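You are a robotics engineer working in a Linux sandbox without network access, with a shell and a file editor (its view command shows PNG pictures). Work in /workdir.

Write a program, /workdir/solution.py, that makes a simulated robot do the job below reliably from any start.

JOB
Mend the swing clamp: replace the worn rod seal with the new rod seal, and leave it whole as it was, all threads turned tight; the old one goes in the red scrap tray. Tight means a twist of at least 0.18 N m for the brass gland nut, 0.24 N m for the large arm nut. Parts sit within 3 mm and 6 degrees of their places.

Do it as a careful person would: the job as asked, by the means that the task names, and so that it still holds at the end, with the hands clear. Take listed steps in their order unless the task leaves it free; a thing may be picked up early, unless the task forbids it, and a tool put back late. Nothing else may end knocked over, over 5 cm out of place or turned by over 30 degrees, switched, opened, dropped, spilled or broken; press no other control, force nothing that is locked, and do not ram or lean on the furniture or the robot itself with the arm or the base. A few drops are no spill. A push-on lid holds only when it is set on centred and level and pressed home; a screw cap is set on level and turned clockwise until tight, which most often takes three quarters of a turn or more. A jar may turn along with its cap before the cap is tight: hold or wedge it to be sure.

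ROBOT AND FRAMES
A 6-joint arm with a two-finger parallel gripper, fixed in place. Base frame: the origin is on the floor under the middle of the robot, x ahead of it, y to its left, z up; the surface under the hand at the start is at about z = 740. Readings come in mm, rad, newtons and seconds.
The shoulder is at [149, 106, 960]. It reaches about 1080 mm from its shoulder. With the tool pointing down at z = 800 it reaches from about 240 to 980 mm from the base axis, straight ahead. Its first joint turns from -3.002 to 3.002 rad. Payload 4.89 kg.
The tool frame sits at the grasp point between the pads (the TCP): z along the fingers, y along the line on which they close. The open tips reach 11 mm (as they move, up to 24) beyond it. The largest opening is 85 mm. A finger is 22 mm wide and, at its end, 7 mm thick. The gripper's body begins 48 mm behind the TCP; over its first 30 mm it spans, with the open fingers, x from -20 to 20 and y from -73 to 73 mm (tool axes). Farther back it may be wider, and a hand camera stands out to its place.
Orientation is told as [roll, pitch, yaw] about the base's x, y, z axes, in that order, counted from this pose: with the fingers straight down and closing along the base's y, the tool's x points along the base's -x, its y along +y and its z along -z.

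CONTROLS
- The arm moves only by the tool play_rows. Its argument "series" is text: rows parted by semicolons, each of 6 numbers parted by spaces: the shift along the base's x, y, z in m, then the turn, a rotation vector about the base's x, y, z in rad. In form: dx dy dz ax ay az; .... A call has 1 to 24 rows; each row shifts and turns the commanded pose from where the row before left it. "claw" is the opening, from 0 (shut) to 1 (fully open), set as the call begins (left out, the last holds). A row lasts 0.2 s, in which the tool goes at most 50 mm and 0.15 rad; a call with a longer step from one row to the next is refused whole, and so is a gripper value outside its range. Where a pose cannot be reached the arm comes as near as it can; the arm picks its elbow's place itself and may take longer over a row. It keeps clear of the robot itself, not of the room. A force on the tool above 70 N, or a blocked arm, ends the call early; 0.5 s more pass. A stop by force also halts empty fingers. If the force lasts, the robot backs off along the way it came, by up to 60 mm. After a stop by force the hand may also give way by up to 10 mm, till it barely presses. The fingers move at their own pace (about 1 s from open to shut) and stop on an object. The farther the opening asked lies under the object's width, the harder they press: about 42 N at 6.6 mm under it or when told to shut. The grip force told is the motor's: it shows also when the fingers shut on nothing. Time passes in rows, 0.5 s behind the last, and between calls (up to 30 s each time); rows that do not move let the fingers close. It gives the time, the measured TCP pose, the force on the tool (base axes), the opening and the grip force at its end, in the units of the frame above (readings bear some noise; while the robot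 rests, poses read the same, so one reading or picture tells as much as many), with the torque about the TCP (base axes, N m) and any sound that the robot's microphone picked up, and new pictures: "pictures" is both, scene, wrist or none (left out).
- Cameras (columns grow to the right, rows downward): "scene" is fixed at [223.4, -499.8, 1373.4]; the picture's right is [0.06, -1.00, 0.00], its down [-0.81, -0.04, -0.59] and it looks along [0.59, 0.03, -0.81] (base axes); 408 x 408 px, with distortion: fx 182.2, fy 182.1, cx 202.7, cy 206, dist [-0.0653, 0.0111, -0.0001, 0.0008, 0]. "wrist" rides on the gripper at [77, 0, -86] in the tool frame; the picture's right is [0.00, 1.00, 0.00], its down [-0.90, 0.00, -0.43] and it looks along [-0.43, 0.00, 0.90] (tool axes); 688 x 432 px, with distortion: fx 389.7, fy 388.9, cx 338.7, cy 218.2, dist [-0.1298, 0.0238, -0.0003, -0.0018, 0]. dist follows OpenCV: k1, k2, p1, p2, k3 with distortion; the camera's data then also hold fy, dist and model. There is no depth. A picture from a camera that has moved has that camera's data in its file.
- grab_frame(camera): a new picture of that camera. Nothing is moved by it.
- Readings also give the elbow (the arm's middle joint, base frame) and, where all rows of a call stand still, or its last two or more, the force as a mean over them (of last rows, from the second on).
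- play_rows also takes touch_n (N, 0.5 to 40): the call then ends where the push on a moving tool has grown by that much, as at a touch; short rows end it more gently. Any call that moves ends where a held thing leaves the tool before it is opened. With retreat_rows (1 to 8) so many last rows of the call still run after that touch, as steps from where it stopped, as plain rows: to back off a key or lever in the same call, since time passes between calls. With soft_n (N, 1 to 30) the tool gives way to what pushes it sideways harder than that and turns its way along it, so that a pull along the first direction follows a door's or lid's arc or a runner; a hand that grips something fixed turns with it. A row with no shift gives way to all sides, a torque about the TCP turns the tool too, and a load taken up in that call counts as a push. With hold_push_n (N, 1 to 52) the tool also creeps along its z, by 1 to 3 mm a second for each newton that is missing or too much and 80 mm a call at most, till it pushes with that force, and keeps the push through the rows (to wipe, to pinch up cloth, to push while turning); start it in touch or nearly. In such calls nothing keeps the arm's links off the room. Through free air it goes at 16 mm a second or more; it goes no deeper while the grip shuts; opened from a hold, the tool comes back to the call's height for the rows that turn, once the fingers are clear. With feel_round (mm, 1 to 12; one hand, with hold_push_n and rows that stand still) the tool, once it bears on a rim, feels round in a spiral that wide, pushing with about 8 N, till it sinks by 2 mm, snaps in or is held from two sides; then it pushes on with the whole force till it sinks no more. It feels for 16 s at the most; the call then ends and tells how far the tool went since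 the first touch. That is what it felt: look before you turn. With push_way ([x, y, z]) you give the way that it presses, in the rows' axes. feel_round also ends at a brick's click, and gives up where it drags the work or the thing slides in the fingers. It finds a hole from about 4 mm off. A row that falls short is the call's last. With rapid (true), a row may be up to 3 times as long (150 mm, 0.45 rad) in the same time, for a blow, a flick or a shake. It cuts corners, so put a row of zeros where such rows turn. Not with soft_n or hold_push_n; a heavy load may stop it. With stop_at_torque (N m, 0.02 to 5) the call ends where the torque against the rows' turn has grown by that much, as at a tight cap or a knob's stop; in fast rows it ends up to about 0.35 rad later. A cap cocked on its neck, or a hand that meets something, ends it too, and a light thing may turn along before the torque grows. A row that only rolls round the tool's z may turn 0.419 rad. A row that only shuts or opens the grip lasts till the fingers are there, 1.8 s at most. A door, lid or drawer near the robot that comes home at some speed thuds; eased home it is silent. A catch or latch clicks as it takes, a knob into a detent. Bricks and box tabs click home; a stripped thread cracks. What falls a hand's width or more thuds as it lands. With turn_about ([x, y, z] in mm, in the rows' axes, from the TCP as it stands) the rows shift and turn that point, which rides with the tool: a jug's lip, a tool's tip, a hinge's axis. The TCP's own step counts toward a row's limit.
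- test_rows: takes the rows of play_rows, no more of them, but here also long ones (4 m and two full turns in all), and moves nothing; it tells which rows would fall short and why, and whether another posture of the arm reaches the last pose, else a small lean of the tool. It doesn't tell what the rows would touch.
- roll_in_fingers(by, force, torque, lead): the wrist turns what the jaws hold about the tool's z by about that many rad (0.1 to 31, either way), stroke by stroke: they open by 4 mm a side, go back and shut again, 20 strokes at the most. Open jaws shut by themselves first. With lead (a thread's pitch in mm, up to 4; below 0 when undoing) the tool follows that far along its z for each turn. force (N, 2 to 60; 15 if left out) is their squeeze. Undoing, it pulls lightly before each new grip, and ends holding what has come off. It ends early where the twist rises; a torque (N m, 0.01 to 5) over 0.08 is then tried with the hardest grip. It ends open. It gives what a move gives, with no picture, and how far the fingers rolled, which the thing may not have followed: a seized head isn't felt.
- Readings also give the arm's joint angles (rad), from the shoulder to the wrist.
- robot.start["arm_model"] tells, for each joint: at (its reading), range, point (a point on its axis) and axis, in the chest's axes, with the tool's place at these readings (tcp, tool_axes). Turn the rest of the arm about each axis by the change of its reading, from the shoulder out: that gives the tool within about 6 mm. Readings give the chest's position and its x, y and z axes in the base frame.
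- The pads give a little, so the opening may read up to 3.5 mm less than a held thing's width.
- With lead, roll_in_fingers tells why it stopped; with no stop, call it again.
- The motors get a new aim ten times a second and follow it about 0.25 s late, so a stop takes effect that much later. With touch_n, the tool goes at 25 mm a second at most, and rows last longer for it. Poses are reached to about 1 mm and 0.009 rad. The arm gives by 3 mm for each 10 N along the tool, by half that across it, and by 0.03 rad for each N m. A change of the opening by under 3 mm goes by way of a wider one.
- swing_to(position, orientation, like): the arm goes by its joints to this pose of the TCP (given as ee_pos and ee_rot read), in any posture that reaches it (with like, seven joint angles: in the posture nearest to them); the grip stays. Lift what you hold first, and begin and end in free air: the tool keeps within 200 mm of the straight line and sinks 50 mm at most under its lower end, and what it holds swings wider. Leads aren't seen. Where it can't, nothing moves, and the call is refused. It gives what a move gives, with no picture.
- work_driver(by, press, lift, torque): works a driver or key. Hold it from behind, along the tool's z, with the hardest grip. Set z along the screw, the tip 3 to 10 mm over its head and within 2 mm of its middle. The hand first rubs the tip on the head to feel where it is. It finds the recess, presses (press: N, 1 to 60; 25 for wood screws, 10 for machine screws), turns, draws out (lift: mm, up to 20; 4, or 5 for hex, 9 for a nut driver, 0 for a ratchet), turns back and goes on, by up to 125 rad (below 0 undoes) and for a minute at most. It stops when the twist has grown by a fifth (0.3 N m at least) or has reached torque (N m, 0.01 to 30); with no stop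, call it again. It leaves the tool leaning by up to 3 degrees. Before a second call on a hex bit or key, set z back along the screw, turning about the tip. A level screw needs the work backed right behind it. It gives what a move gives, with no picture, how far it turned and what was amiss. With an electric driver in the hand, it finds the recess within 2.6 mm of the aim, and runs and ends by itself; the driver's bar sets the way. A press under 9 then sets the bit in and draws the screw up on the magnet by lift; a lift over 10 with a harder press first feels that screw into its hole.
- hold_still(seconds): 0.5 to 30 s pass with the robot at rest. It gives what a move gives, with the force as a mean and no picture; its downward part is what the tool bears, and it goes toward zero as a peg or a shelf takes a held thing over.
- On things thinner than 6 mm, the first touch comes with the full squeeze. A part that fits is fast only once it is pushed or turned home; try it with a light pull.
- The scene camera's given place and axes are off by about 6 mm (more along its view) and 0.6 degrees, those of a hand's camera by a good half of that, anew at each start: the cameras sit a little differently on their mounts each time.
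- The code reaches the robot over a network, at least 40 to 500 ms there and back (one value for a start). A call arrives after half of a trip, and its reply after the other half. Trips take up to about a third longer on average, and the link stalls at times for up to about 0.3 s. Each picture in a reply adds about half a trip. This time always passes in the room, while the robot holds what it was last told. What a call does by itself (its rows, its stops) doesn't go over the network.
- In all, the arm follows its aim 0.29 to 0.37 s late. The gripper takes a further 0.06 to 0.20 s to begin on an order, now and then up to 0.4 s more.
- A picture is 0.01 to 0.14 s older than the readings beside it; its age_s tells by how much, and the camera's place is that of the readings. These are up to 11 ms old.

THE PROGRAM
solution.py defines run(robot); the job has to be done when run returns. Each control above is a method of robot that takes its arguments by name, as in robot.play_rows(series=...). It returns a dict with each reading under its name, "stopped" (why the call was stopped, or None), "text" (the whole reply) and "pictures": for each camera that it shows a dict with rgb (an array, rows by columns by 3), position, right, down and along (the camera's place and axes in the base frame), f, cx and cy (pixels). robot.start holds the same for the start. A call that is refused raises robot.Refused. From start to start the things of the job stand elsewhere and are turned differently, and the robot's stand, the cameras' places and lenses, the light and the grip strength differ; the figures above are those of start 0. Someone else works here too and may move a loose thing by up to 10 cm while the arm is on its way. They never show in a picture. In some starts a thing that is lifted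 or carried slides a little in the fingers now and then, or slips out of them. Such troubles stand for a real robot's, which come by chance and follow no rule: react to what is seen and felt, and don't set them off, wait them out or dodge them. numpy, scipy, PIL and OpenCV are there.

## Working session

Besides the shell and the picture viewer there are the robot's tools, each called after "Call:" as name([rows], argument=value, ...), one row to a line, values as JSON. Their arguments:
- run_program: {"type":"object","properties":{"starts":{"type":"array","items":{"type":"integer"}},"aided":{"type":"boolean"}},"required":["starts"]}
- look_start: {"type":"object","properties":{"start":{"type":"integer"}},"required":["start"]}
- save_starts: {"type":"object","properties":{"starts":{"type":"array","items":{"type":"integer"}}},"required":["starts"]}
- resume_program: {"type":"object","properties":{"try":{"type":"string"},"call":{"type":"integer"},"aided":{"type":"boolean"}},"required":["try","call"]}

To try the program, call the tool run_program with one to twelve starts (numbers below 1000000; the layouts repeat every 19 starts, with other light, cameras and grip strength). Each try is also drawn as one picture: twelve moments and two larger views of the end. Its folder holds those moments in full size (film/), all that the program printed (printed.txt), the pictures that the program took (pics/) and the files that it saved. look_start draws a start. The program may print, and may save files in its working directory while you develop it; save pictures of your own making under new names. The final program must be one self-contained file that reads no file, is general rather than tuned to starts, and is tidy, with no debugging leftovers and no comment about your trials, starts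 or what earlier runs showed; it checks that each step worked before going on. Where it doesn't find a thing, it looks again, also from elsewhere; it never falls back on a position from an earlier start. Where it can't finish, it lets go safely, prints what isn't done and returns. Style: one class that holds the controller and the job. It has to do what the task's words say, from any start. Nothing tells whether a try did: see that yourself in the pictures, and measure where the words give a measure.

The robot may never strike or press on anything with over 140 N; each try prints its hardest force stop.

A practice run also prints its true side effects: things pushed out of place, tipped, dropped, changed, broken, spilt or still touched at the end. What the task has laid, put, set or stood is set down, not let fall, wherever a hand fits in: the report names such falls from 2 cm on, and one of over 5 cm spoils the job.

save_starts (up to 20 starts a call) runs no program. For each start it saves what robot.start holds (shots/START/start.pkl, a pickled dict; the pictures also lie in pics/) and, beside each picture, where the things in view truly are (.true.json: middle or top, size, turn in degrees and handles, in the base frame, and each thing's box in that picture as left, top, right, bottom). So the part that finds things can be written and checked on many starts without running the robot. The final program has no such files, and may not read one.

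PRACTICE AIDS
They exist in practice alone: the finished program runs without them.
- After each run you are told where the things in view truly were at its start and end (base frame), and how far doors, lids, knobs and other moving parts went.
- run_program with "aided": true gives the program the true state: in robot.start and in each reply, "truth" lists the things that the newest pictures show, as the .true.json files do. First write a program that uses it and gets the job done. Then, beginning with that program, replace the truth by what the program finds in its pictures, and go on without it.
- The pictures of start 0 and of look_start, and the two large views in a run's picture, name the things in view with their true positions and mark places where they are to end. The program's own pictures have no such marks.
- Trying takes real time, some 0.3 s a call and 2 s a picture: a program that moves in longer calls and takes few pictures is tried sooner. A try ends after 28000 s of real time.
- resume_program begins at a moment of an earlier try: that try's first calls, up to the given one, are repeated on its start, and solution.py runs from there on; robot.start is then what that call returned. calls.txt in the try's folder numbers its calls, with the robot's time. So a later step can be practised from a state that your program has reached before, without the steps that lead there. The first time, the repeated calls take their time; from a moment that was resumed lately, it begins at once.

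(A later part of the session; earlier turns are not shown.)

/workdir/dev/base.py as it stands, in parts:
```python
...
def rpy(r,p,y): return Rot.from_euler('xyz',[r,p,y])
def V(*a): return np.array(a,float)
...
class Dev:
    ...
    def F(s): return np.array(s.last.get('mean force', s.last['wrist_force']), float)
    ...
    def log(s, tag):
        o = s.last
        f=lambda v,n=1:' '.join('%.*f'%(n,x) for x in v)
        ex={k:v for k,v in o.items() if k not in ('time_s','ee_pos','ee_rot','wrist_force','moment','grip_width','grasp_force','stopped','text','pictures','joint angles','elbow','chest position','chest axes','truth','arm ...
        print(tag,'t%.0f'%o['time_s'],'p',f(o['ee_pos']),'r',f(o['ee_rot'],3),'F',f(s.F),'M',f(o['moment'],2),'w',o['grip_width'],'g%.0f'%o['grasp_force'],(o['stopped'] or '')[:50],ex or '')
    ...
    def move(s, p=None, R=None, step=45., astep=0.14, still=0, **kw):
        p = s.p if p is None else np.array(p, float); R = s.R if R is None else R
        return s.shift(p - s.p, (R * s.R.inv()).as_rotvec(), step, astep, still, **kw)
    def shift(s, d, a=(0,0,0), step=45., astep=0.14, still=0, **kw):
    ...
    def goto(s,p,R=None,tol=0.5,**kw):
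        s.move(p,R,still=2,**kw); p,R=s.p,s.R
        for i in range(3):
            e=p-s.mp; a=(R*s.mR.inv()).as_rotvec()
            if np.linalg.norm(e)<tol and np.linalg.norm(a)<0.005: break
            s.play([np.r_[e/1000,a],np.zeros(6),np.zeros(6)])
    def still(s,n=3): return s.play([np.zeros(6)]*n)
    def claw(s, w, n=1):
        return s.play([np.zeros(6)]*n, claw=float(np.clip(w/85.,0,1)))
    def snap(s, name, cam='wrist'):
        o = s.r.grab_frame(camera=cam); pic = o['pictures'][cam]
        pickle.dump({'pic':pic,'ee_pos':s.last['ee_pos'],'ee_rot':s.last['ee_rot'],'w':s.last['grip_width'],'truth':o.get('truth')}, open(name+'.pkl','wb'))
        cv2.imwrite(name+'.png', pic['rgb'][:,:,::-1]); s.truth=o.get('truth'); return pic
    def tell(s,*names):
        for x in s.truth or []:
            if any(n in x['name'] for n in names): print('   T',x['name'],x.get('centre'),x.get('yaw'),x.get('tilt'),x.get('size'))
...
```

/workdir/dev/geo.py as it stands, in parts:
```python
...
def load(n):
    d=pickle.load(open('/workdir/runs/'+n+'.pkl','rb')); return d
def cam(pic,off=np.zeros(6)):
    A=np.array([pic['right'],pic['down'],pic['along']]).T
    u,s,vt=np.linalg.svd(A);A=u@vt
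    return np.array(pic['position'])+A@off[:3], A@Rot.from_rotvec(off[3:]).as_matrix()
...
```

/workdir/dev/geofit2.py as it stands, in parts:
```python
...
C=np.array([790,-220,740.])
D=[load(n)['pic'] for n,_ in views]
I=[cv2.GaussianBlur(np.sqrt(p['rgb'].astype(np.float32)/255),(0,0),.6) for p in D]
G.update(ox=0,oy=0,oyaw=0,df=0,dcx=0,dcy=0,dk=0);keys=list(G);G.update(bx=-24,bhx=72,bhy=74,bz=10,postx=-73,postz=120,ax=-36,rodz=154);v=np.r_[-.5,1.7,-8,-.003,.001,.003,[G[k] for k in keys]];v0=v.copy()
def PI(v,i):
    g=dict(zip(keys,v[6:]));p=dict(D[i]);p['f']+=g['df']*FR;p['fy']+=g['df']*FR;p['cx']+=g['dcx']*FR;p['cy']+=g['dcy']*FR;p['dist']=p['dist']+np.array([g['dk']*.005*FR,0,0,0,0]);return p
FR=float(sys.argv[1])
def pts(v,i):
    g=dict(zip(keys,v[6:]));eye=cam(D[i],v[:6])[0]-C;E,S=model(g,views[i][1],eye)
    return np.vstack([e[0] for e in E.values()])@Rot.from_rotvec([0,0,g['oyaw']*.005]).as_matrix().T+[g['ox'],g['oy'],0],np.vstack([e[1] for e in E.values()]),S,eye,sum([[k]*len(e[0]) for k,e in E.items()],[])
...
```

```bash
cd /workdir; cat > dev/t1.py <<'EOF'
import sys; sys.path.insert(0,'dev')
from geo import *
from kin import *
import geo
HOME=np.diag([-1.,1,-1])
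for n in ['003_start0/c%d'%i for i in (0,1,3,4,6,7)]+['009_start0/b2','009_start0/b4','011_start0/n1','011_start0/g3']:
    d=geo.load(n);T=Rot.from_euler('xyz',d['ee_rot']).as_matrix()@HOME;c,A=cam(d['pic'])
    print(n[-3:],np.round(T.T@(c-d['ee_pos']),2),np.round(Rot.from_matrix(T.T@A).as_rotvec(),4),d['pic']['age_s'])
EOF
python3 dev/t1.py; python3 - <<'EOF'
s=open('/workdir/dev/geofit2.py').read()
s=s.replace("G.update(ox=0,","G.update(wx=0,wy=0,ox=0,")
s=s.replace("p=dict(D[i]);","p=dict(D[i]);W=Rot.from_rotvec([g['wx']*.003,g['wy']*.003,0]).as_matrix();p.update({k:W@p[k] for k in ('right','down','along')});")
s=s.replace("eye=cam(D[i],","eye=cam(PI(v,i),")
open('/workdir/dev/geofit3.py','w').write(s)
EOF
python3 dev/geofit3.py 0 | tail -4 | head -2 | cut -c1-60,560-
```

```text
/c0 [ 77.53  -0.13 -86.36] [-0.3473 -0.3478  1.5434] 0.028
/c1 [ 77.58  -0.25 -87.16] [-0.3488 -0.349   1.5428] 0.036
/c3 [ 76.84   0.8  -86.75] [-0.3482 -0.3476  1.5438] 0.049
/c4 [ 76.92   1.15 -86.67] [-0.3501 -0.3479  1.5426] 0.044
/c6 [ 76.24  -0.95 -86.43] [-0.3466 -0.3486  1.5433] 0.04
/c7 [ 76.6   -0.94 -86.69] [-0.3478 -0.3489  1.5432] 0.048
/b2 [ 7.801e+01 -8.000e-02 -8.638e+01] [-0.349  -0.3498  1.5432] 0.023
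/b4 [ 76.74  -0.85 -86.65] [-0.3469 -0.3499  1.543 ] 0.043
/n1 [ 76.51  -1.22 -86.57] [-0.3483 -0.3484  1.5435] 0.043
/g3 [ 76.63  -0.6  -86.49] [-0.3477 -0.3509  1.5425] 0.027
2 [-1.4839, 1.3594, -7.7053, -0.0036, 0.0046, 0.0028] 0.293
{'bx': -22.61, 'bhx': 71.87, 'bhy': 74.57, 'bz': 9.35, 'fhx'9, 'wy': -0.22, 'ox': -1.14, 'oy': -0.64, 'oyaw': 0.15, 'df': 0.0, 'dcx': 0.0, 'dcy': 0.0, 'dk': 0.0}
```

```bash
cd /workdir; python3 - <<'EOF'
s=open('/workdir/dev/geofit2.py').read()
s=s.replace("D=[load(n)['pic'] for n,_ in views]","""
HOME=np.diag([-1.,1,-1]);MOUNT=Rot.from_rotvec([-0.3483,-0.3489,1.5431]).as_matrix()
def fix(d,mode):
    p=dict(d['pic']);T=Rot.from_euler('xyz',d['ee_rot']).as_matrix()@HOME;c,A=cam(p)
    if mode=='both': A=T@MOUNT
    p['position']=d['ee_pos']+A@MOUNT.T@np.array([77,0,-86.5]);p['right'],p['down'],p['along']=A.T
    return p
D=[fix(load(n),sys.argv[2]) for n,_ in views]""")
open('/workdir/dev/geofit3.py','w').write(s)
EOF
for m in pos both; do python3 dev/geofit3.py 0 $m | tail -4 | sed -n '1p;2p;4p' | cut -c1-900; echo; done; python3 - <<'EOF'
import sys,glob; sys.path.insert(0,'/workdir/dev')
from geo import *
HOME=np.diag([-1.,1,-1]);MOUNT=Rot.from_rotvec([-0.3483,-0.3489,1.5431]).as_matrix()
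for s in range(8):
    d=pickle.load(open(f'/workdir/shots/{s}/start.pkl','rb'));c,A=cam(d['pictures']['wrist']);print(s,np.round(c-d['ee_pos']-A@MOUNT.T@[77,0,-86.5],2).tolist(),end=' ')
EOF
```

```text
2 [-1.0681, 1.347, -7.643, -0.0042, 0.0032, 0.0029] 0.27
{'bx': -22.79, 'bhx': 71.87, 'bhy': 74.56, 'bz': 8.94, 'fhx': 24.97, 'fhy': 59.93, 'fz': 65.4, 'fr': 18.52, 'phx': 24.89, 'phy': 59.81, 'pz': 83.51, 'pr': 11.15, 'pr2': 5.04, 'postx': -72.0, 'postr': 10.95, 'postz': 119.42, 'shaft': 5.88, 'rod': 9.87, 'thr': 4.91, 'stud': 3.82, 'study': 46.11, 'ax': -35.07, 'ahx': 49.9, 'ahy': 14.91, 'az': 142.61, 'sq': 6.81, 'nr': 11.78, 'nh': 4.45, 'nz': 100.95, 'Nr': 15.77, 'Nh': 5.34, 'Nz': 162.06, 'lx': -43.02, 'lhx': 6.14, 'lhy': 35.21, 'sr': 18.01, 'si': 11.25, 'sz': 78.0, 'rodz': 154.01, 'studz': 92.0, 'ox': -0.15, 'oy': -0.24, 'oyaw': -0.03, 'df': 0.0, 'dcx': 0.0, 'dcy': 0.0, 'dk': 0.0}
/c0 [-0.03  0.03 -0.04] 0.20; /c1 [ 0.47 -0.04 -0.21] 0.25; /c2 [-0.39 -0.36  0.11] 0.20; /c3 [-0.09 -0.21  0.47] 0.26; /c4 [ 0.   -0.06 -0.2 ] 0.22; /c5 [-0.24  0.24  0.11] 0.24; /c6 [-0.    0.31  0.26] 0.28; /c7 [-0.09  0.04 -0.08] 0.30; /b0 [-0.05 -0.06  0.08] 0.20; /b1 [ 0.08  0.03 -0.16] 0.17; /b2 [-0.06  0.2  -0.08] 0.30; /b3 [-0.03 -0.12  0.16] 0.23; /b1 [ 0.01 -0.08 -0.02] 0.18; /b2 [-0.05  0.13  0.02] 0.17; /b3 [-0.16 -0.24  0.01] 0.22; /b4 [ 0.02 -0.06  0.31] 0.25; /b5 [-0.07  0.1   0.07] 0.23; /b2 [ 0.15  0.06 -0.01] 0.19; /b3 [-0.1  -0.15  0.05] 0.19; /b4 [0.03 0.12 0.01] 0.18; 

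2 [-1.2489, 1.3647, -7.4885, -0.0045, 0.0039, 0.0027] 0.275
{'bx': -22.67, 'bhx': 71.76, 'bhy': 74.38, 'bz': 9.28, 'fhx': 24.95, 'fhy': 59.87, 'fz': 65.46, 'fr': 18.52, 'phx': 24.9, 'phy': 59.78, 'pz': 83.6, 'pr': 11.11, 'pr2': 5.0, 'postx': -71.97, 'postr': 10.94, 'postz': 119.47, 'shaft': 5.84, 'rod': 9.88, 'thr': 4.9, 'stud': 3.81, 'study': 46.06, 'ax': -35.01, 'ahx': 49.85, 'ahy': 14.89, 'az': 142.68, 'sq': 6.79, 'nr': 11.77, 'nh': 4.45, 'nz': 101.04, 'Nr': 15.75, 'Nh': 5.33, 'Nz': 162.18, 'lx': -42.91, 'lhx': 6.11, 'lhy': 35.13, 'sr': 17.98, 'si': 11.26, 'sz': 78.0, 'rodz': 154.02, 'studz': 92.0, 'ox': -0.09, 'oy': -0.28, 'oyaw': 0.06, 'df': 0.0, 'dcx': 0.0, 'dcy': 0.0, 'dk': 0.0}
/c0 [ 0.12  0.04 -0.04] 0.18; /c1 [ 0.5  -0.03 -0.29] 0.24; /c2 [-0.37 -0.32  0.14] 0.24; /c3 [-0.02 -0.21  0.55] 0.27; /c4 [ 0.16 -0.06 -0.17] 0.22; /c5 [-0.13  0.32  0.13] 0.24; /c6 [0.   0.19 0.3 ] 0.30; /c7 [-0.13  0.   -0.09] 0.27; /b0 [ 0.03 -0.17 -0.04] 0.19; /b1 [-0.03  0.01 -0.19] 0.19; /b2 [-0.01  0.25 -0.1 ] 0.31; /b3 [-0.03  0.07  0.01] 0.26; /b1 [ 0.11 -0.07 -0.05] 0.18; /b2 [-0.05  0.1   0.03] 0.15; /b3 [-0.07 -0.06 -0.14] 0.21; /b4 [-0.04 -0.08  0.3 ] 0.24; /b5 [-0.02  0.03  0.08] 0.23; /b2 [0.05 0.06 0.04] 0.18; /b3 [-0.1  -0.11  0.  ] 0.19; /b4 [0.04 0.16 0.04] 0.23; 

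0 [-0.71, -0.06, 0.09] 1 [-0.66, 0.65, -0.15] 2 [0.55, -1.03, -0.04] 3 [0.75, -0.85, -0.06] 4 [0.45, 0.9, -0.04] 5 [-0.66, -0.24, 0.04] 6 [0.45, -0.78, 0.06] 7 [-0.4, 0.84, 0.09] 
```

```bash
cd /workdir; tail -1 runs/011_start0/calls.txt; cat > dev/e9.py <<'EOF'
def run(robot):
    d = Dev(robot)
    C = V(790,-220,0.); Z=np.zeros(6); A=1.5; N=C+[0,46,0]
    d.claw(34); d.snap('a'); d.tell('brass')
    d.move(N+[0,0,870],rpy(0,0,-1.571+A/2),astep=0.38); d.goto(N+[0,0,858],tol=1.2)
    def mz(n=3): 
        return np.mean([d.still(1)['moment'][2] for i in range(n)])
    for k in range(40):
        dz=1.25*A/6.283
        d.claw(0)
        if k<3: d.shift([0,0,-2.5])
        d.shift([0,0,-dz],[0,0,-A],astep=0.38 if k<20 else 0.1,still=2,stop_at_torque=0.12)
        if d.last['stopped']: d.log('s%d'%k); print(d.last['text'][-300:]); break
        if k<3:
            d.log('s%d'%k); d.shift([0,0,6.5],still=3); d.log('  pull'); d.shift([0,0,-4])
        elif k%4==0: d.log('s%d'%k)
        d.claw(33); d.shift([0,0,0],[0,0,A],astep=0.38)
    d.snap('b'); d.tell('brass')
    for j in range(14):
        d.shift([0,0,0],[0,0,-0.02],still=2); m=mz(); print('yaw %.3f cmd %.3f Mz %.2f w %.1f'%(d.last['ee_rot'][2],d.R.as_euler('xyz')[2],m,d.last['grip_width']),d.last.get('sound',''))
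        if m>0.45: break
    d.snap('c'); d.tell('brass')
    d.claw(33); d.snap('d'); d.tell('brass')
EOF
cat dev/base.py dev/e9.py > solution.py
```

```text
416 901.6 s play_rows
```

Call:
resume_program(try="runs/011_start0", call=416, aided=true)

```text
start 0: the program crashed; ended at 904 s after 3 calls; force stops 0; side effects: none; picture: runs/012_start0/film.png
truly, at the start (base frame, mm): new rod seal middle [806.0, -373.0, 749.0], turned 136.0 degrees; gland plate middle [790.0, -220.0, 815.0], turned -90.0 degrees; clamp arm middle [755.0, -220.0, 871.0], turned -90.0 degrees; brass gland nut middle [790.0, -174.0, 833.0], turned -90.0 degrees; brass gland nut middle [790.0, -266.0, 833.0], turned -90.0 degrees; large arm nut middle [790.0, -220.0, 893.0], turned -90.0 degrees; scrap top [810.0, 20.0, 744.0], turned -90.0 degrees
truly, at the end (base frame, mm): gland plate middle [790.0, -220.0, 815.0], turned -90.0 degrees; clamp arm middle [604.0, -220.0, 748.0], turned -90.0 degrees; brass gland nut middle [601.0, -117.0, 749.0], turned -42.0 degrees; brass gland nut middle [640.0, -301.0, 749.0], turned -67.0 degrees; large arm nut middle [639.0, -140.0, 750.0], turned 157.0 degrees; red scrap tray middle [810.0, 20.0, 755.0], turned -90.0 degrees; leaflet middle [1088.0, -140.0, 873.0], turned -90.0 degrees
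   T brass gland nut [601.0, -117.0, 749.0] -42.0 180 [24.0, 24.0, 18.0]
   T brass gland nut [640.0, -301.0, 749.0] -67.0 0 [24.0, 24.0, 18.0]
Traceback (most recent call last):
  File "solution.py", line 69, in run
    d.move(N+[0,0,870],rpy(0,0,-1.571+A/2),astep=0.38); d.goto(N+[0,0,858],tol=1.2)
    ~~~~~~^^^^^^^^^^^^^^^^^^^^^^^^^^^^^^^^^^^^^^^^^^^^
  File "solution.py", line 26, in move
    return s.shift(p - s.p, (R * s.R.inv()).as_rotvec(), step, astep, still, **kw)
           ~~~~~~~^^^^^^^^^^^^^^^^^^^^^^^^^^^^^^^^^^^^^^^^^^^^^^^^^^^^^^^^^^^^^^^^
  File "solution.py", line 33, in shift
    s.play(ch, **kw)
    ~~~~~~^^^^^^^^^^
  File "solution.py", line 23, in play
    s.last = s.r.play_rows(series='; '.join(' '.join('%.6f'%v for v in r) for r in rows), **kw); return s.last
             ~~~~~~~~~~~~~^^^^^^^^^^^^^^^^^^^^^^^^^^^^^^^^^^^^^^^^^^^^^^^^^^^^^^^^^^^^^^^^^^^^^
Refused: row 1 steps farther than a row can; nothing moved
```

```bash
cd /workdir; head -16 runs/012_start0/printed.txt
```

```text
   T brass gland nut [601.0, -117.0, 749.0] -42.0 180 [24.0, 24.0, 18.0]
   T brass gland nut [640.0, -301.0, 749.0] -67.0 0 [24.0, 24.0, 18.0]
Traceback (most recent call last):
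  File "solution.py", line 69, in run
    d.move(N+[0,0,870],rpy(0,0,-1.571+A/2),astep=0.38); d.goto(N+[0,0,858],tol=1.2)
    ~~~~~~^^^^^^^^^^^^^^^^^^^^^^^^^^^^^^^^^^^^^^^^^^^^
  File "solution.py", line 26, in move
    return s.shift(p - s.p, (R * s.R.inv()).as_rotvec(), step, astep, still, **kw)
           ~~~~~~~^^^^^^^^^^^^^^^^^^^^^^^^^^^^^^^^^^^^^^^^^^^^^^^^^^^^^^^^^^^^^^^^
  File "solution.py", line 33, in shift
    s.play(ch, **kw)
    ~~~~~~^^^^^^^^^^
```

```bash
cd /workdir; python3 - <<'EOF'
s=open('dev/e9.py').read()
a=s.index("    d.claw(34)");b=s.index("    def mz")
s=s[:a]+'''    d.shift([0,0,10],still=2); d.move(None,rpy(0,0,-1.571+A/2))
    u=lambda yaw: V(np.cos(yaw),np.sin(yaw),0)*3.5
    y=-1.571+A/2
    d.goto(N+[0,0,864]-u(y),tol=1.2); d.snap('a'); d.tell('brass')
    d.move(N+[0,0,848]-u(y),step=1,touch_n=2); d.log('touch'); d.snap('a2'); d.tell('brass')
    d.shift([0,0,-2.5],still=3); d.log('press')
    for j in range(3):
        d.move(np.r_[(N-u(y-0.5))[:2],d.p[2]-0.1],rpy(0,0,y-0.5),still=3); y-=0.5; d.log('turn')
        d.shift([0,0,6],still=3); d.log('  pull'); ok=d.F[2]<-3; d.shift([0,0,-6],still=3); d.log('  back')
    if not ok: return
    d.shift([0,0,2.5]); d.claw(33); d.move(N+[0,0,858],rpy(0,0,-1.571+A/2))
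'''+s[b:]
s=s.replace("if k<3","if k<0")
open('dev/e9.py','w').write(s)
EOF
cat dev/base.py dev/e9.py > solution.py
```

```text
(no output)
```

Call:
resume_program(try="runs/011_start0", call=416, aided=true)

```text
start 0: the program ran to its end; ended at 933 s after 17 calls; force stops 0; side effects: none; picture: runs/013_start0/film.png
truly, at the start (base frame, mm): new rod seal middle [806.0, -373.0, 749.0], turned 136.0 degrees; gland plate middle [790.0, -220.0, 815.0], turned -90.0 degrees; clamp arm middle [755.0, -220.0, 871.0], turned -90.0 degrees; brass gland nut middle [790.0, -174.0, 833.0], turned -90.0 degrees; brass gland nut middle [790.0, -266.0, 833.0], turned -90.0 degrees; large arm nut middle [790.0, -220.0, 893.0], turned -90.0 degrees; scrap top [810.0, 20.0, 744.0], turned -90.0 degrees
truly, at the end (base frame, mm): gland plate middle [790.0, -220.0, 815.0], turned -90.0 degrees; clamp arm middle [604.0, -220.0, 748.0], turned -90.0 degrees; brass gland nut middle [601.0, -117.0, 749.0], turned -42.0 degrees; brass gland nut middle [640.0, -301.0, 749.0], turned -67.0 degrees; large arm nut middle [639.0, -140.0, 750.0], turned 157.0 degrees; worn rod seal middle [809.0, 12.0, 753.0], turned -90.0 degrees; scrap top [810.0, 20.0, 744.0], turned -90.0 degrees; red scrap tray middle [810.0, 20.0, 755.0], turned -90.0 degrees; leaflet middle [1088.0, -140.0, 873.0], turned -90.0 degrees; red-ringed chuck middle [765.0, -605.0, 803.0], turned -90.0 degrees; yellow-ringed chuck middle [685.0, -605.0, 803.0], turned 0.0 degrees
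   T brass gland nut [601.0, -117.0, 749.0] -42.0 180 [24.0, 24.0, 18.0]
   T brass gland nut [640.0, -301.0, 749.0] -67.0 0 [24.0, 24.0, 18.0]
touch t913 p 788.1 -171.0 857.9 r 0.000 -0.002 -0.824 F 0.3 0.2 -0.2 M 0.01 -0.01 0.01 w 0.0 g34 stopped in row 8: the force on the tool changed by 
   T brass gland nut [601.0, -117.0, 749.0] -42.0 180 [24.0, 24.0, 18.0]
   T brass gland nut [640.0, -301.0, 749.0] -67.0 0 [24.0, 24.0, 18.0]
press t916 p 788.1 -171.0 857.8 r 0.000 -0.003 -0.824 F -0.5 0.6 4.0 M 0.01 0.00 0.02 w 0.0 g34  
turn t918 p 790.2 -170.7 857.8 r 0.003 0.003 -1.320 F -0.5 -1.9 6.1 M -0.06 0.00 0.04 w 0.0 g34  
  pull t920 p 790.6 -170.5 860.8 r 0.003 0.007 -1.320 F 0.1 -0.1 0.2 M 0.02 0.02 0.01 w 0.0 g34  
  back t922 p 790.7 -170.4 857.8 r 0.003 0.005 -1.319 F -1.4 0.8 5.5 M -0.02 0.04 0.00 w 0.0 g34  
turn t924 p 792.1 -171.0 857.7 r 0.003 0.004 -1.819 F 1.3 -2.2 6.3 M -0.07 -0.01 0.04 w 0.0 g33  
  pull t926 p 792.0 -170.5 860.9 r 0.000 0.007 -1.819 F 0.1 0.2 -0.1 M 0.00 0.03 0.01 w 0.0 g34  
  back t927 p 792.1 -170.5 857.8 r 0.000 0.005 -1.818 F -1.5 0.4 5.6 M -0.03 0.05 -0.02 w 0.0 g34  
turn t930 p 793.3 -171.4 857.8 r 0.004 0.005 -2.321 F -0.3 -2.1 6.4 M -0.06 0.04 0.04 w 0.0 g34  
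  pull t932 p 793.0 -170.9 860.9 r 0.000 0.009 -2.321 F -0.1 0.2 -0.1 M 0.02 0.00 -0.01 w 0.0 g33  
  back t933 p 793.1 -170.8 857.6 r 0.000 0.007 -2.321 F -1.5 0.4 5.2 M -0.04 0.07 -0.02 w 0.0 g33
```

```bash
cd /workdir; head -20 runs/013_start0/printed.txt
```

```text
   T brass gland nut [601.0, -117.0, 749.0] -42.0 180 [24.0, 24.0, 18.0]
   T brass gland nut [640.0, -301.0, 749.0] -67.0 0 [24.0, 24.0, 18.0]
touch t913 p 788.1 -171.0 857.9 r 0.000 -0.002 -0.824 F 0.3 0.2 -0.2 M 0.01 -0.01 0.01 w 0.0 g34 stopped in row 8: the force on the tool changed by 
   T brass gland nut [601.0, -117.0, 749.0] -42.0 180 [24.0, 24.0, 18.0]
   T brass gland nut [640.0, -301.0, 749.0] -67.0 0 [24.0, 24.0, 18.0]
press t916 p 788.1 -171.0 857.8 r 0.000 -0.003 -0.824 F -0.5 0.6 4.0 M 0.01 0.00 0.02 w 0.0 g34  
turn t918 p 790.2 -170.7 857.8 r 0.003 0.003 -1.320 F -0.5 -1.9 6.1 M -0.06 0.00 0.04 w 0.0 g34  
  pull t920 p 790.6 -170.5 860.8 r 0.003 0.007 -1.320 F 0.1 -0.1 0.2 M 0.02 0.02 0.01 w 0.0 g34  
  back t922 p 790.7 -170.4 857.8 r 0.003 0.005 -1.319 F -1.4 0.8 5.5 M -0.02 0.04 0.00 w 0.0 g34  
turn t924 p 792.1 -171.0 857.7 r 0.003 0.004 -1.819 F 1.3 -2.2 6.3 M -0.07 -0.01 0.04 w 0.0 g33  
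  pull t926 p 792.0 -170.5 860.9 r 0.000 0.007 -1.819 F 0.1 0.2 -0.1 M 0.00 0.03 0.01 w 0.0 g34  
  back t927 p 792.1 -170.5 857.8 r 0.000 0.005 -1.818 F -1.5 0.4 5.6 M -0.03 0.05 -0.02 w 0.0 g34  
turn t930 p 793.3 -171.4 857.8 r 0.004 0.005 -2.321 F -0.3 -2.1 6.4 M -0.06 0.04 0.04 w 0.0 g34  
  pull t932 p 793.0 -170.9 860.9 r 0.000 0.009 -2.321 F -0.1 0.2 -0.1 M 0.02 0.00 -0.01 w 0.0 g33  
  back t933 p 793.1 -170.8 857.6 r 0.000 0.007 -2.321 F -1.5 0.4 5.2 M -0.04 0.07 -0.02 w 0.0 g33  
```

```bash
cd /workdir; ls runs/013_start0/film runs/013_start0/pics; sed -n '403,419p' runs/013_start0/calls.txt | tr '\n' ';'; echo; sed -n '403,419p' runs/011_start0/calls.txt | tr '\n' ';'; cat > dev/e10.py <<'EOF'
def run(robot):
    d = Dev(robot); d.log('start'); print(robot.start['text'][-200:]); d.snap('a'); d.tell('brass')
EOF
cat dev/base.py dev/e10.py > solution.py
```

```text
runs/013_start0/film:
00_899s.png
01_899s.png
02_899s.png
03_899s.png
04_899s.png
05_899s.png
06_933s.png
07_933s.png
08_933s.png
09_933s.png
10_933s.png
11_933s.png

runs/013_start0/pics:
485_wrist.json
485_wrist.png
487_wrist.json
487_wrist.png
403 879.5 s grab_frame;404 882.8 s play_rows;405 884.6 s play_rows;406 884.9 s grab_frame;407 886.8 s play_rows;408 888.9 s play_rows;409 890.6 s play_rows;410 890.9 s grab_frame;411 893.7 s play_rows;412 894.0 s grab_frame;413 895.9 s play_rows;414 898.2 s play_rows;415 899.9 s play_rows;416 900.9 s play_rows;417 902.4 s play_rows;418 906.8 s play_rows;419 908.9 s play_rows;
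403 879.5 s grab_frame;404 882.8 s play_rows;405 884.6 s play_rows;406 884.9 s grab_frame;407 886.8 s play_rows;408 888.9 s play_rows;409 890.6 s play_rows;410 890.9 s grab_frame;411 893.7 s play_rows;412 894.0 s grab_frame;413 895.9 s play_rows;414 898.2 s play_rows;415 899.9 s play_rows;416 901.6 s play_rows;
```

Call:
resume_program(try="runs/011_start0", call=409, aided=true)

```text
start 0: the program ran to its end; ended at 892 s after 1 calls; force stops 0; side effects: cl nut0 is still touched; picture: runs/014_start0/film.png
truly, at the start (base frame, mm): new rod seal middle [806.0, -373.0, 749.0], turned 136.0 degrees; gland plate middle [790.0, -220.0, 815.0], turned -90.0 degrees; clamp arm middle [755.0, -220.0, 871.0], turned -90.0 degrees; brass gland nut middle [790.0, -174.0, 833.0], turned -90.0 degrees; brass gland nut middle [790.0, -266.0, 833.0], turned -90.0 degrees; large arm nut middle [790.0, -220.0, 893.0], turned -90.0 degrees; scrap top [810.0, 20.0, 744.0], turned -90.0 degrees
truly, at the end (base frame, mm): new rod seal middle [790.0, -220.0, 809.0], turned 43.0 degrees; gland plate middle [681.0, -372.0, 749.0], turned -80.0 degrees; clamp arm middle [604.0, -220.0, 748.0], turned -90.0 degrees; brass gland nut middle [791.0, -174.0, 853.0], turned -25.0 degrees; brass gland nut middle [640.0, -301.0, 749.0], turned -67.0 degrees; large arm nut middle [639.0, -140.0, 750.0], turned 157.0 degrees; worn rod seal middle [809.0, 12.0, 753.0], turned -90.0 degrees; scrap top [810.0, 20.0, 744.0], turned -90.0 degrees; red scrap tray middle [810.0, 20.0, 755.0], turned -90.0 degrees; leaflet middle [1088.0, -140.0, 873.0], turned -90.0 degrees; red-ringed chuck middle [765.0, -605.0, 803.0], turned -90.0 degrees; yellow-ringed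 chuck middle [685.0, -605.0, 803.0], turned 0.0 degrees
start t891 p 790.0 -172.7 871.1 r 0.004 -0.002 -0.824 F 0.2 -0.1 -0.8 M -0.04 0.01 0.00 w 22.0 g42  
69, 0.412]
elbow: [320.1, -106.4, 1277.3]
joints allow a turn about the tool's z of: [2.618, -3.316]
chest position: [-0.0, -0.0, 960.1]
chest axes: [[1.0, 0.0, 0.0], [0.0, 1.0, 0.0], [0.0, 0.0, 1.0]]
   T brass gland nut [791.0, -174.0, 853.0] -25.0 0 [24.0, 24.0, 18.0]
   T brass gland nut [640.0, -301.0, 749.0] -67.0 0 [24.0, 24.0, 18.0]
```

```bash
cd /workdir; ls; ls dev; cat dev/base.py; cat dev/geo.py; cat dev/kin.py
```

```text
dev
pics
runs
shots
solution.py
start0
base.py
crop.py
e1.py
e10.py
e2.py
e3.py
e4.py
e5.py
e6.py
e7.py
e8.py
e9.py
geo.py
geofit.py
geofit2.py
geofit3.py
kin.py
mont.py
off0.npy
t1.py
import numpy as np, cv2, pickle, json
from scipy.spatial.transform import Rotation as Rot
HOME = np.diag([-1.0, 1.0, -1.0])
def rpy(r,p,y): return Rot.from_euler('xyz',[r,p,y])
def V(*a): return np.array(a,float)
def tip(w): return float(np.interp(w,[0,24,30,36,50,65,85],[24.1,24,23.5,23.1,20.8,17.5,11]))
class Dev:
    def __init__(s, robot):
        s.r = robot; s.last = robot.start; s.sync()
    @property
    def mp(s): return np.array(s.last['ee_pos'], float)
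    @property
    def mR(s): return Rot.from_euler('xyz', s.last['ee_rot'])
    @property
    def F(s): return np.array(s.last.get('mean force', s.last['wrist_force']), float)
    def sync(s): s.p, s.R = s.mp, s.mR
    def log(s, tag):
        o = s.last
        f=lambda v,n=1:' '.join('%.*f'%(n,x) for x in v)
        ex={k:v for k,v in o.items() if k not in ('time_s','ee_pos','ee_rot','wrist_force','moment','grip_width','grasp_force','stopped','text','pictures','joint angles','elbow','chest position','chest axes','truth','arm_model','mean force',"joints allow a turn about the tool's z of") and not k.startswith('stopped')}
        print(tag,'t%.0f'%o['time_s'],'p',f(o['ee_pos']),'r',f(o['ee_rot'],3),'F',f(s.F),'M',f(o['moment'],2),'w',o['grip_width'],'g%.0f'%o['grasp_force'],(o['stopped'] or '')[:50],ex or '')
    def play(s, rows, **kw):
        s.last = s.r.play_rows(series='; '.join(' '.join('%.6f'%v for v in r) for r in rows), **kw); return s.last
    def move(s, p=None, R=None, step=45., astep=0.14, still=0, **kw):
        p = s.p if p is None else np.array(p, float); R = s.R if R is None else R
        return s.shift(p - s.p, (R * s.R.inv()).as_rotvec(), step, astep, still, **kw)
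    def shift(s, d, a=(0,0,0), step=45., astep=0.14, still=0, **kw):
        d=np.array(d,float); a=np.array(a,float)
        n = max(1, int(np.ceil(max(np.linalg.norm(d)/step, np.linalg.norm(a)/astep))))
        rows = [np.r_[d/n/1000, a/n]]*n + [np.zeros(6)]*still
        while rows:
            ch, rows = rows[:24], rows[24:]
            s.play(ch, **kw)
            if s.last['stopped']:
                if 'touch_n' in kw and np.linalg.norm(d)>0:
                    u=d/np.linalg.norm(d); s.p=s.p+u*((s.mp-s.p)@u)
                else: s.sync()
                return s.last
        s.p, s.R = s.p+d, Rot.from_rotvec(a)*s.R
        return s.last
    def goto(s,p,R=None,tol=0.5,**kw):
        s.move(p,R,still=2,**kw); p,R=s.p,s.R
        for i in range(3):
            e=p-s.mp; a=(R*s.mR.inv()).as_rotvec()
            if np.linalg.norm(e)<tol and np.linalg.norm(a)<0.005: break
            s.play([np.r_[e/1000,a],np.zeros(6),np.zeros(6)])
    def still(s,n=3): return s.play([np.zeros(6)]*n)
    def claw(s, w, n=1):
        return s.play([np.zeros(6)]*n, claw=float(np.clip(w/85.,0,1)))
    def snap(s, name, cam='wrist'):
        o = s.r.grab_frame(camera=cam); pic = o['pictures'][cam]
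        pickle.dump({'pic':pic,'ee_pos':s.last['ee_pos'],'ee_rot':s.last['ee_rot'],'w':s.last['grip_width'],'truth':o.get('truth')}, open(name+'.pkl','wb'))
        cv2.imwrite(name+'.png', pic['rgb'][:,:,::-1]); s.truth=o.get('truth'); return pic
    def tell(s,*names):
        for x in s.truth or []:
            if any(n in x['name'] for n in names): print('   T',x['name'],x.get('centre'),x.get('yaw'),x.get('tilt'),x.get('size'))
    def view(s, target, dist, R, safe=1020, name=None):
        T = R.as_matrix() @ HOME
        along = T @ np.array([-0.43,0,0.903]); p = np.array(target) - along*dist - T @ np.array([77,0,-86.])
        s.move(np.r_[s.p[:2],max(safe,s.p[2])]); s.move(np.r_[p[:2],max(safe,p[2])],R); s.move(p,still=2)
        if name: s.snap(name)
    def put(s,xy,z,R=None,w=50,safe=960):
        s.move(np.r_[s.p[:2],safe]); s.move(np.r_[xy,safe],R); s.move(np.r_[xy,z+8])
        s.move(np.r_[xy,z-6],step=2,touch_n=3); s.log('put'); s.claw(w); s.move(np.r_[xy,safe])
import numpy as np, cv2, pickle, sys
from scipy.spatial.transform import Rotation as Rot
def load(n):
    d=pickle.load(open('/workdir/runs/'+n+'.pkl','rb')); return d
def cam(pic,off=np.zeros(6)):
    A=np.array([pic['right'],pic['down'],pic['along']]).T
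    u,s,vt=np.linalg.svd(A);A=u@vt
    return np.array(pic['position'])+A@off[:3], A@Rot.from_rotvec(off[3:]).as_matrix()
def proj(pic,P,off=np.zeros(6)):
    c,A=cam(pic,off); Q=(P-c)@A; x,y=Q[...,0]/Q[...,2],Q[...,1]/Q[...,2]
    k1,k2,p1,p2,k3=pic['dist']; r=x*x+y*y; g=1+r*(k1+r*(k2+r*k3))
    return np.stack([pic['cx']+pic['f']*(x*g+2*p1*x*y+p2*(r+2*x*x)),pic['cy']+pic['fy']*(y*g+p1*(r+2*y*y)+2*p2*x*y)],-1)
def ortho(pic,o,ex,ey,ra,rb,s,off=np.zeros(6),grid=10):
    a=np.arange(ra[0],ra[1],1/s);b=np.arange(rb[1],rb[0],-1/s)
    P=np.array(o)+a[None,:,None]*np.array(ex)+b[:,None,None]*np.array(ey)
    u=proj(pic,P,off).astype(np.float32)
    im=cv2.remap(pic['rgb'],u[...,0],u[...,1],cv2.INTER_CUBIC)[:,:,::-1]
    im=np.ascontiguousarray((255*(im/255.)**0.75).astype(np.uint8)); ov=im.copy()
    for g in range(int(np.ceil(ra[0]/grid))*grid,int(ra[1]),grid):
        x=int(round((g-ra[0])*s)); cv2.line(ov,(x,0),(x,9999),(255,255,0),1); cv2.putText(im,str(g),(x+1,10),0,0.33,(0,0,255),1)
    for g in range(int(np.ceil(rb[0]/grid))*grid,int(rb[1]),grid):
        y=int(round((rb[1]-g)*s)); cv2.line(ov,(0,y),(9999,y),(255,255,0),1); cv2.putText(im,str(g),(0,y-1),0,0.33,(0,0,255),1)
    return cv2.addWeighted(im,0.75,ov,0.25,0)
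if __name__=='__main__':
    C=np.array([790,-220,740.])
    a=ortho(load('009_start0/b2')['pic'],C+[0,0,8],[0,1,0],[-1,0,0],(-90,90),(-50,130),4.5)
    b=ortho(load('009_start0/b4')['pic'],C+[0,0,8],[0,1,0],[-1,0,0],(-90,90),(-50,130),4.5)
    c=ortho(load('008_start0/b4')['pic'],C,[1,0,0],[0,0,1],(-100,40),(-5,175),4.5)
    cv2.imwrite('/workdir/pics/m.png',np.hstack([a,b,c]))
import numpy as np, pickle
from scipy.spatial.transform import Rotation as Rot
from scipy.optimize import least_squares
HOME = np.diag([-1.0, 1.0, -1.0])
def load(s):
    d=pickle.load(open(f'/workdir/shots/{s}/start.pkl','rb')); return d['arm_model'], np.array(d['chest position'])
def fk(m,ch,q):
    R=np.eye(3);t=np.zeros(3)
    for a,p,ax,qq in zip(m['at'],m['point'],m['axis'],q):
        r=Rot.from_rotvec(np.array(ax)*(qq-a)).as_matrix(); p=np.array(p)
        t=t+R@(p-r@p); R=R@r
    return R@np.array(m['tcp'])+t+ch, R@np.array(m['tool_axes']).T
def ik(m,ch,p,R,q0=None):
    T=R.as_matrix()@HOME
    yaw=R.as_euler('xyz')[2]; j1=np.arctan2(p[1],p[0]-60)-0.17
    q0=np.array([j1,0.7,1.0,1.7,1.57,np.clip(j1-yaw,-3,3)])
    idx=[0,1,3,4,5,6]; rg=np.array(m['range'])[idx]
    def f(x):
        q=np.zeros(7);q[idx]=x;a,b=fk(m,ch,q); return np.r_[a-p,300*Rot.from_matrix(b@T.T).as_rotvec()]
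    r=least_squares(f,q0,bounds=(rg[:,0],rg[:,1])); return r.x,np.linalg.norm(r.fun)
if __name__=='__main__':
    m,ch=load(0)
    rpy=lambda r,p,y:Rot.from_euler('xyz',[r,p,y])
    def t(n,p,R):
        q,e=ik(m,ch,np.array(p,float),R); print(n,p,np.round(q,2),'err %.1f'%e)
    t('crash',[806,-380,950],rpy(0,.52,-1.571))
    C=np.array([890,-320,0])
    for z in (910,930,950,970): t('rod',C+[0,0,z],rpy(0,0,0))
    for z in (851,870,890,900): t('far nut',C+[0,-46,z],rpy(0,0,-1.57))
    for z in (830,925,950): t('plate',C+[0,35,z],rpy(0,0,-1.57))
    for z in (833,935,960): t('seal+y',C+[0,7,z],rpy(0,.52,1.57))
    for z in (833,935,960): t('seal-x',C+[-7,0,z],rpy(0,.52,3.1))
    for s in range(19): 
        m,ch=load(s); print(s,ch,m['point'][0],end=' | ')
```

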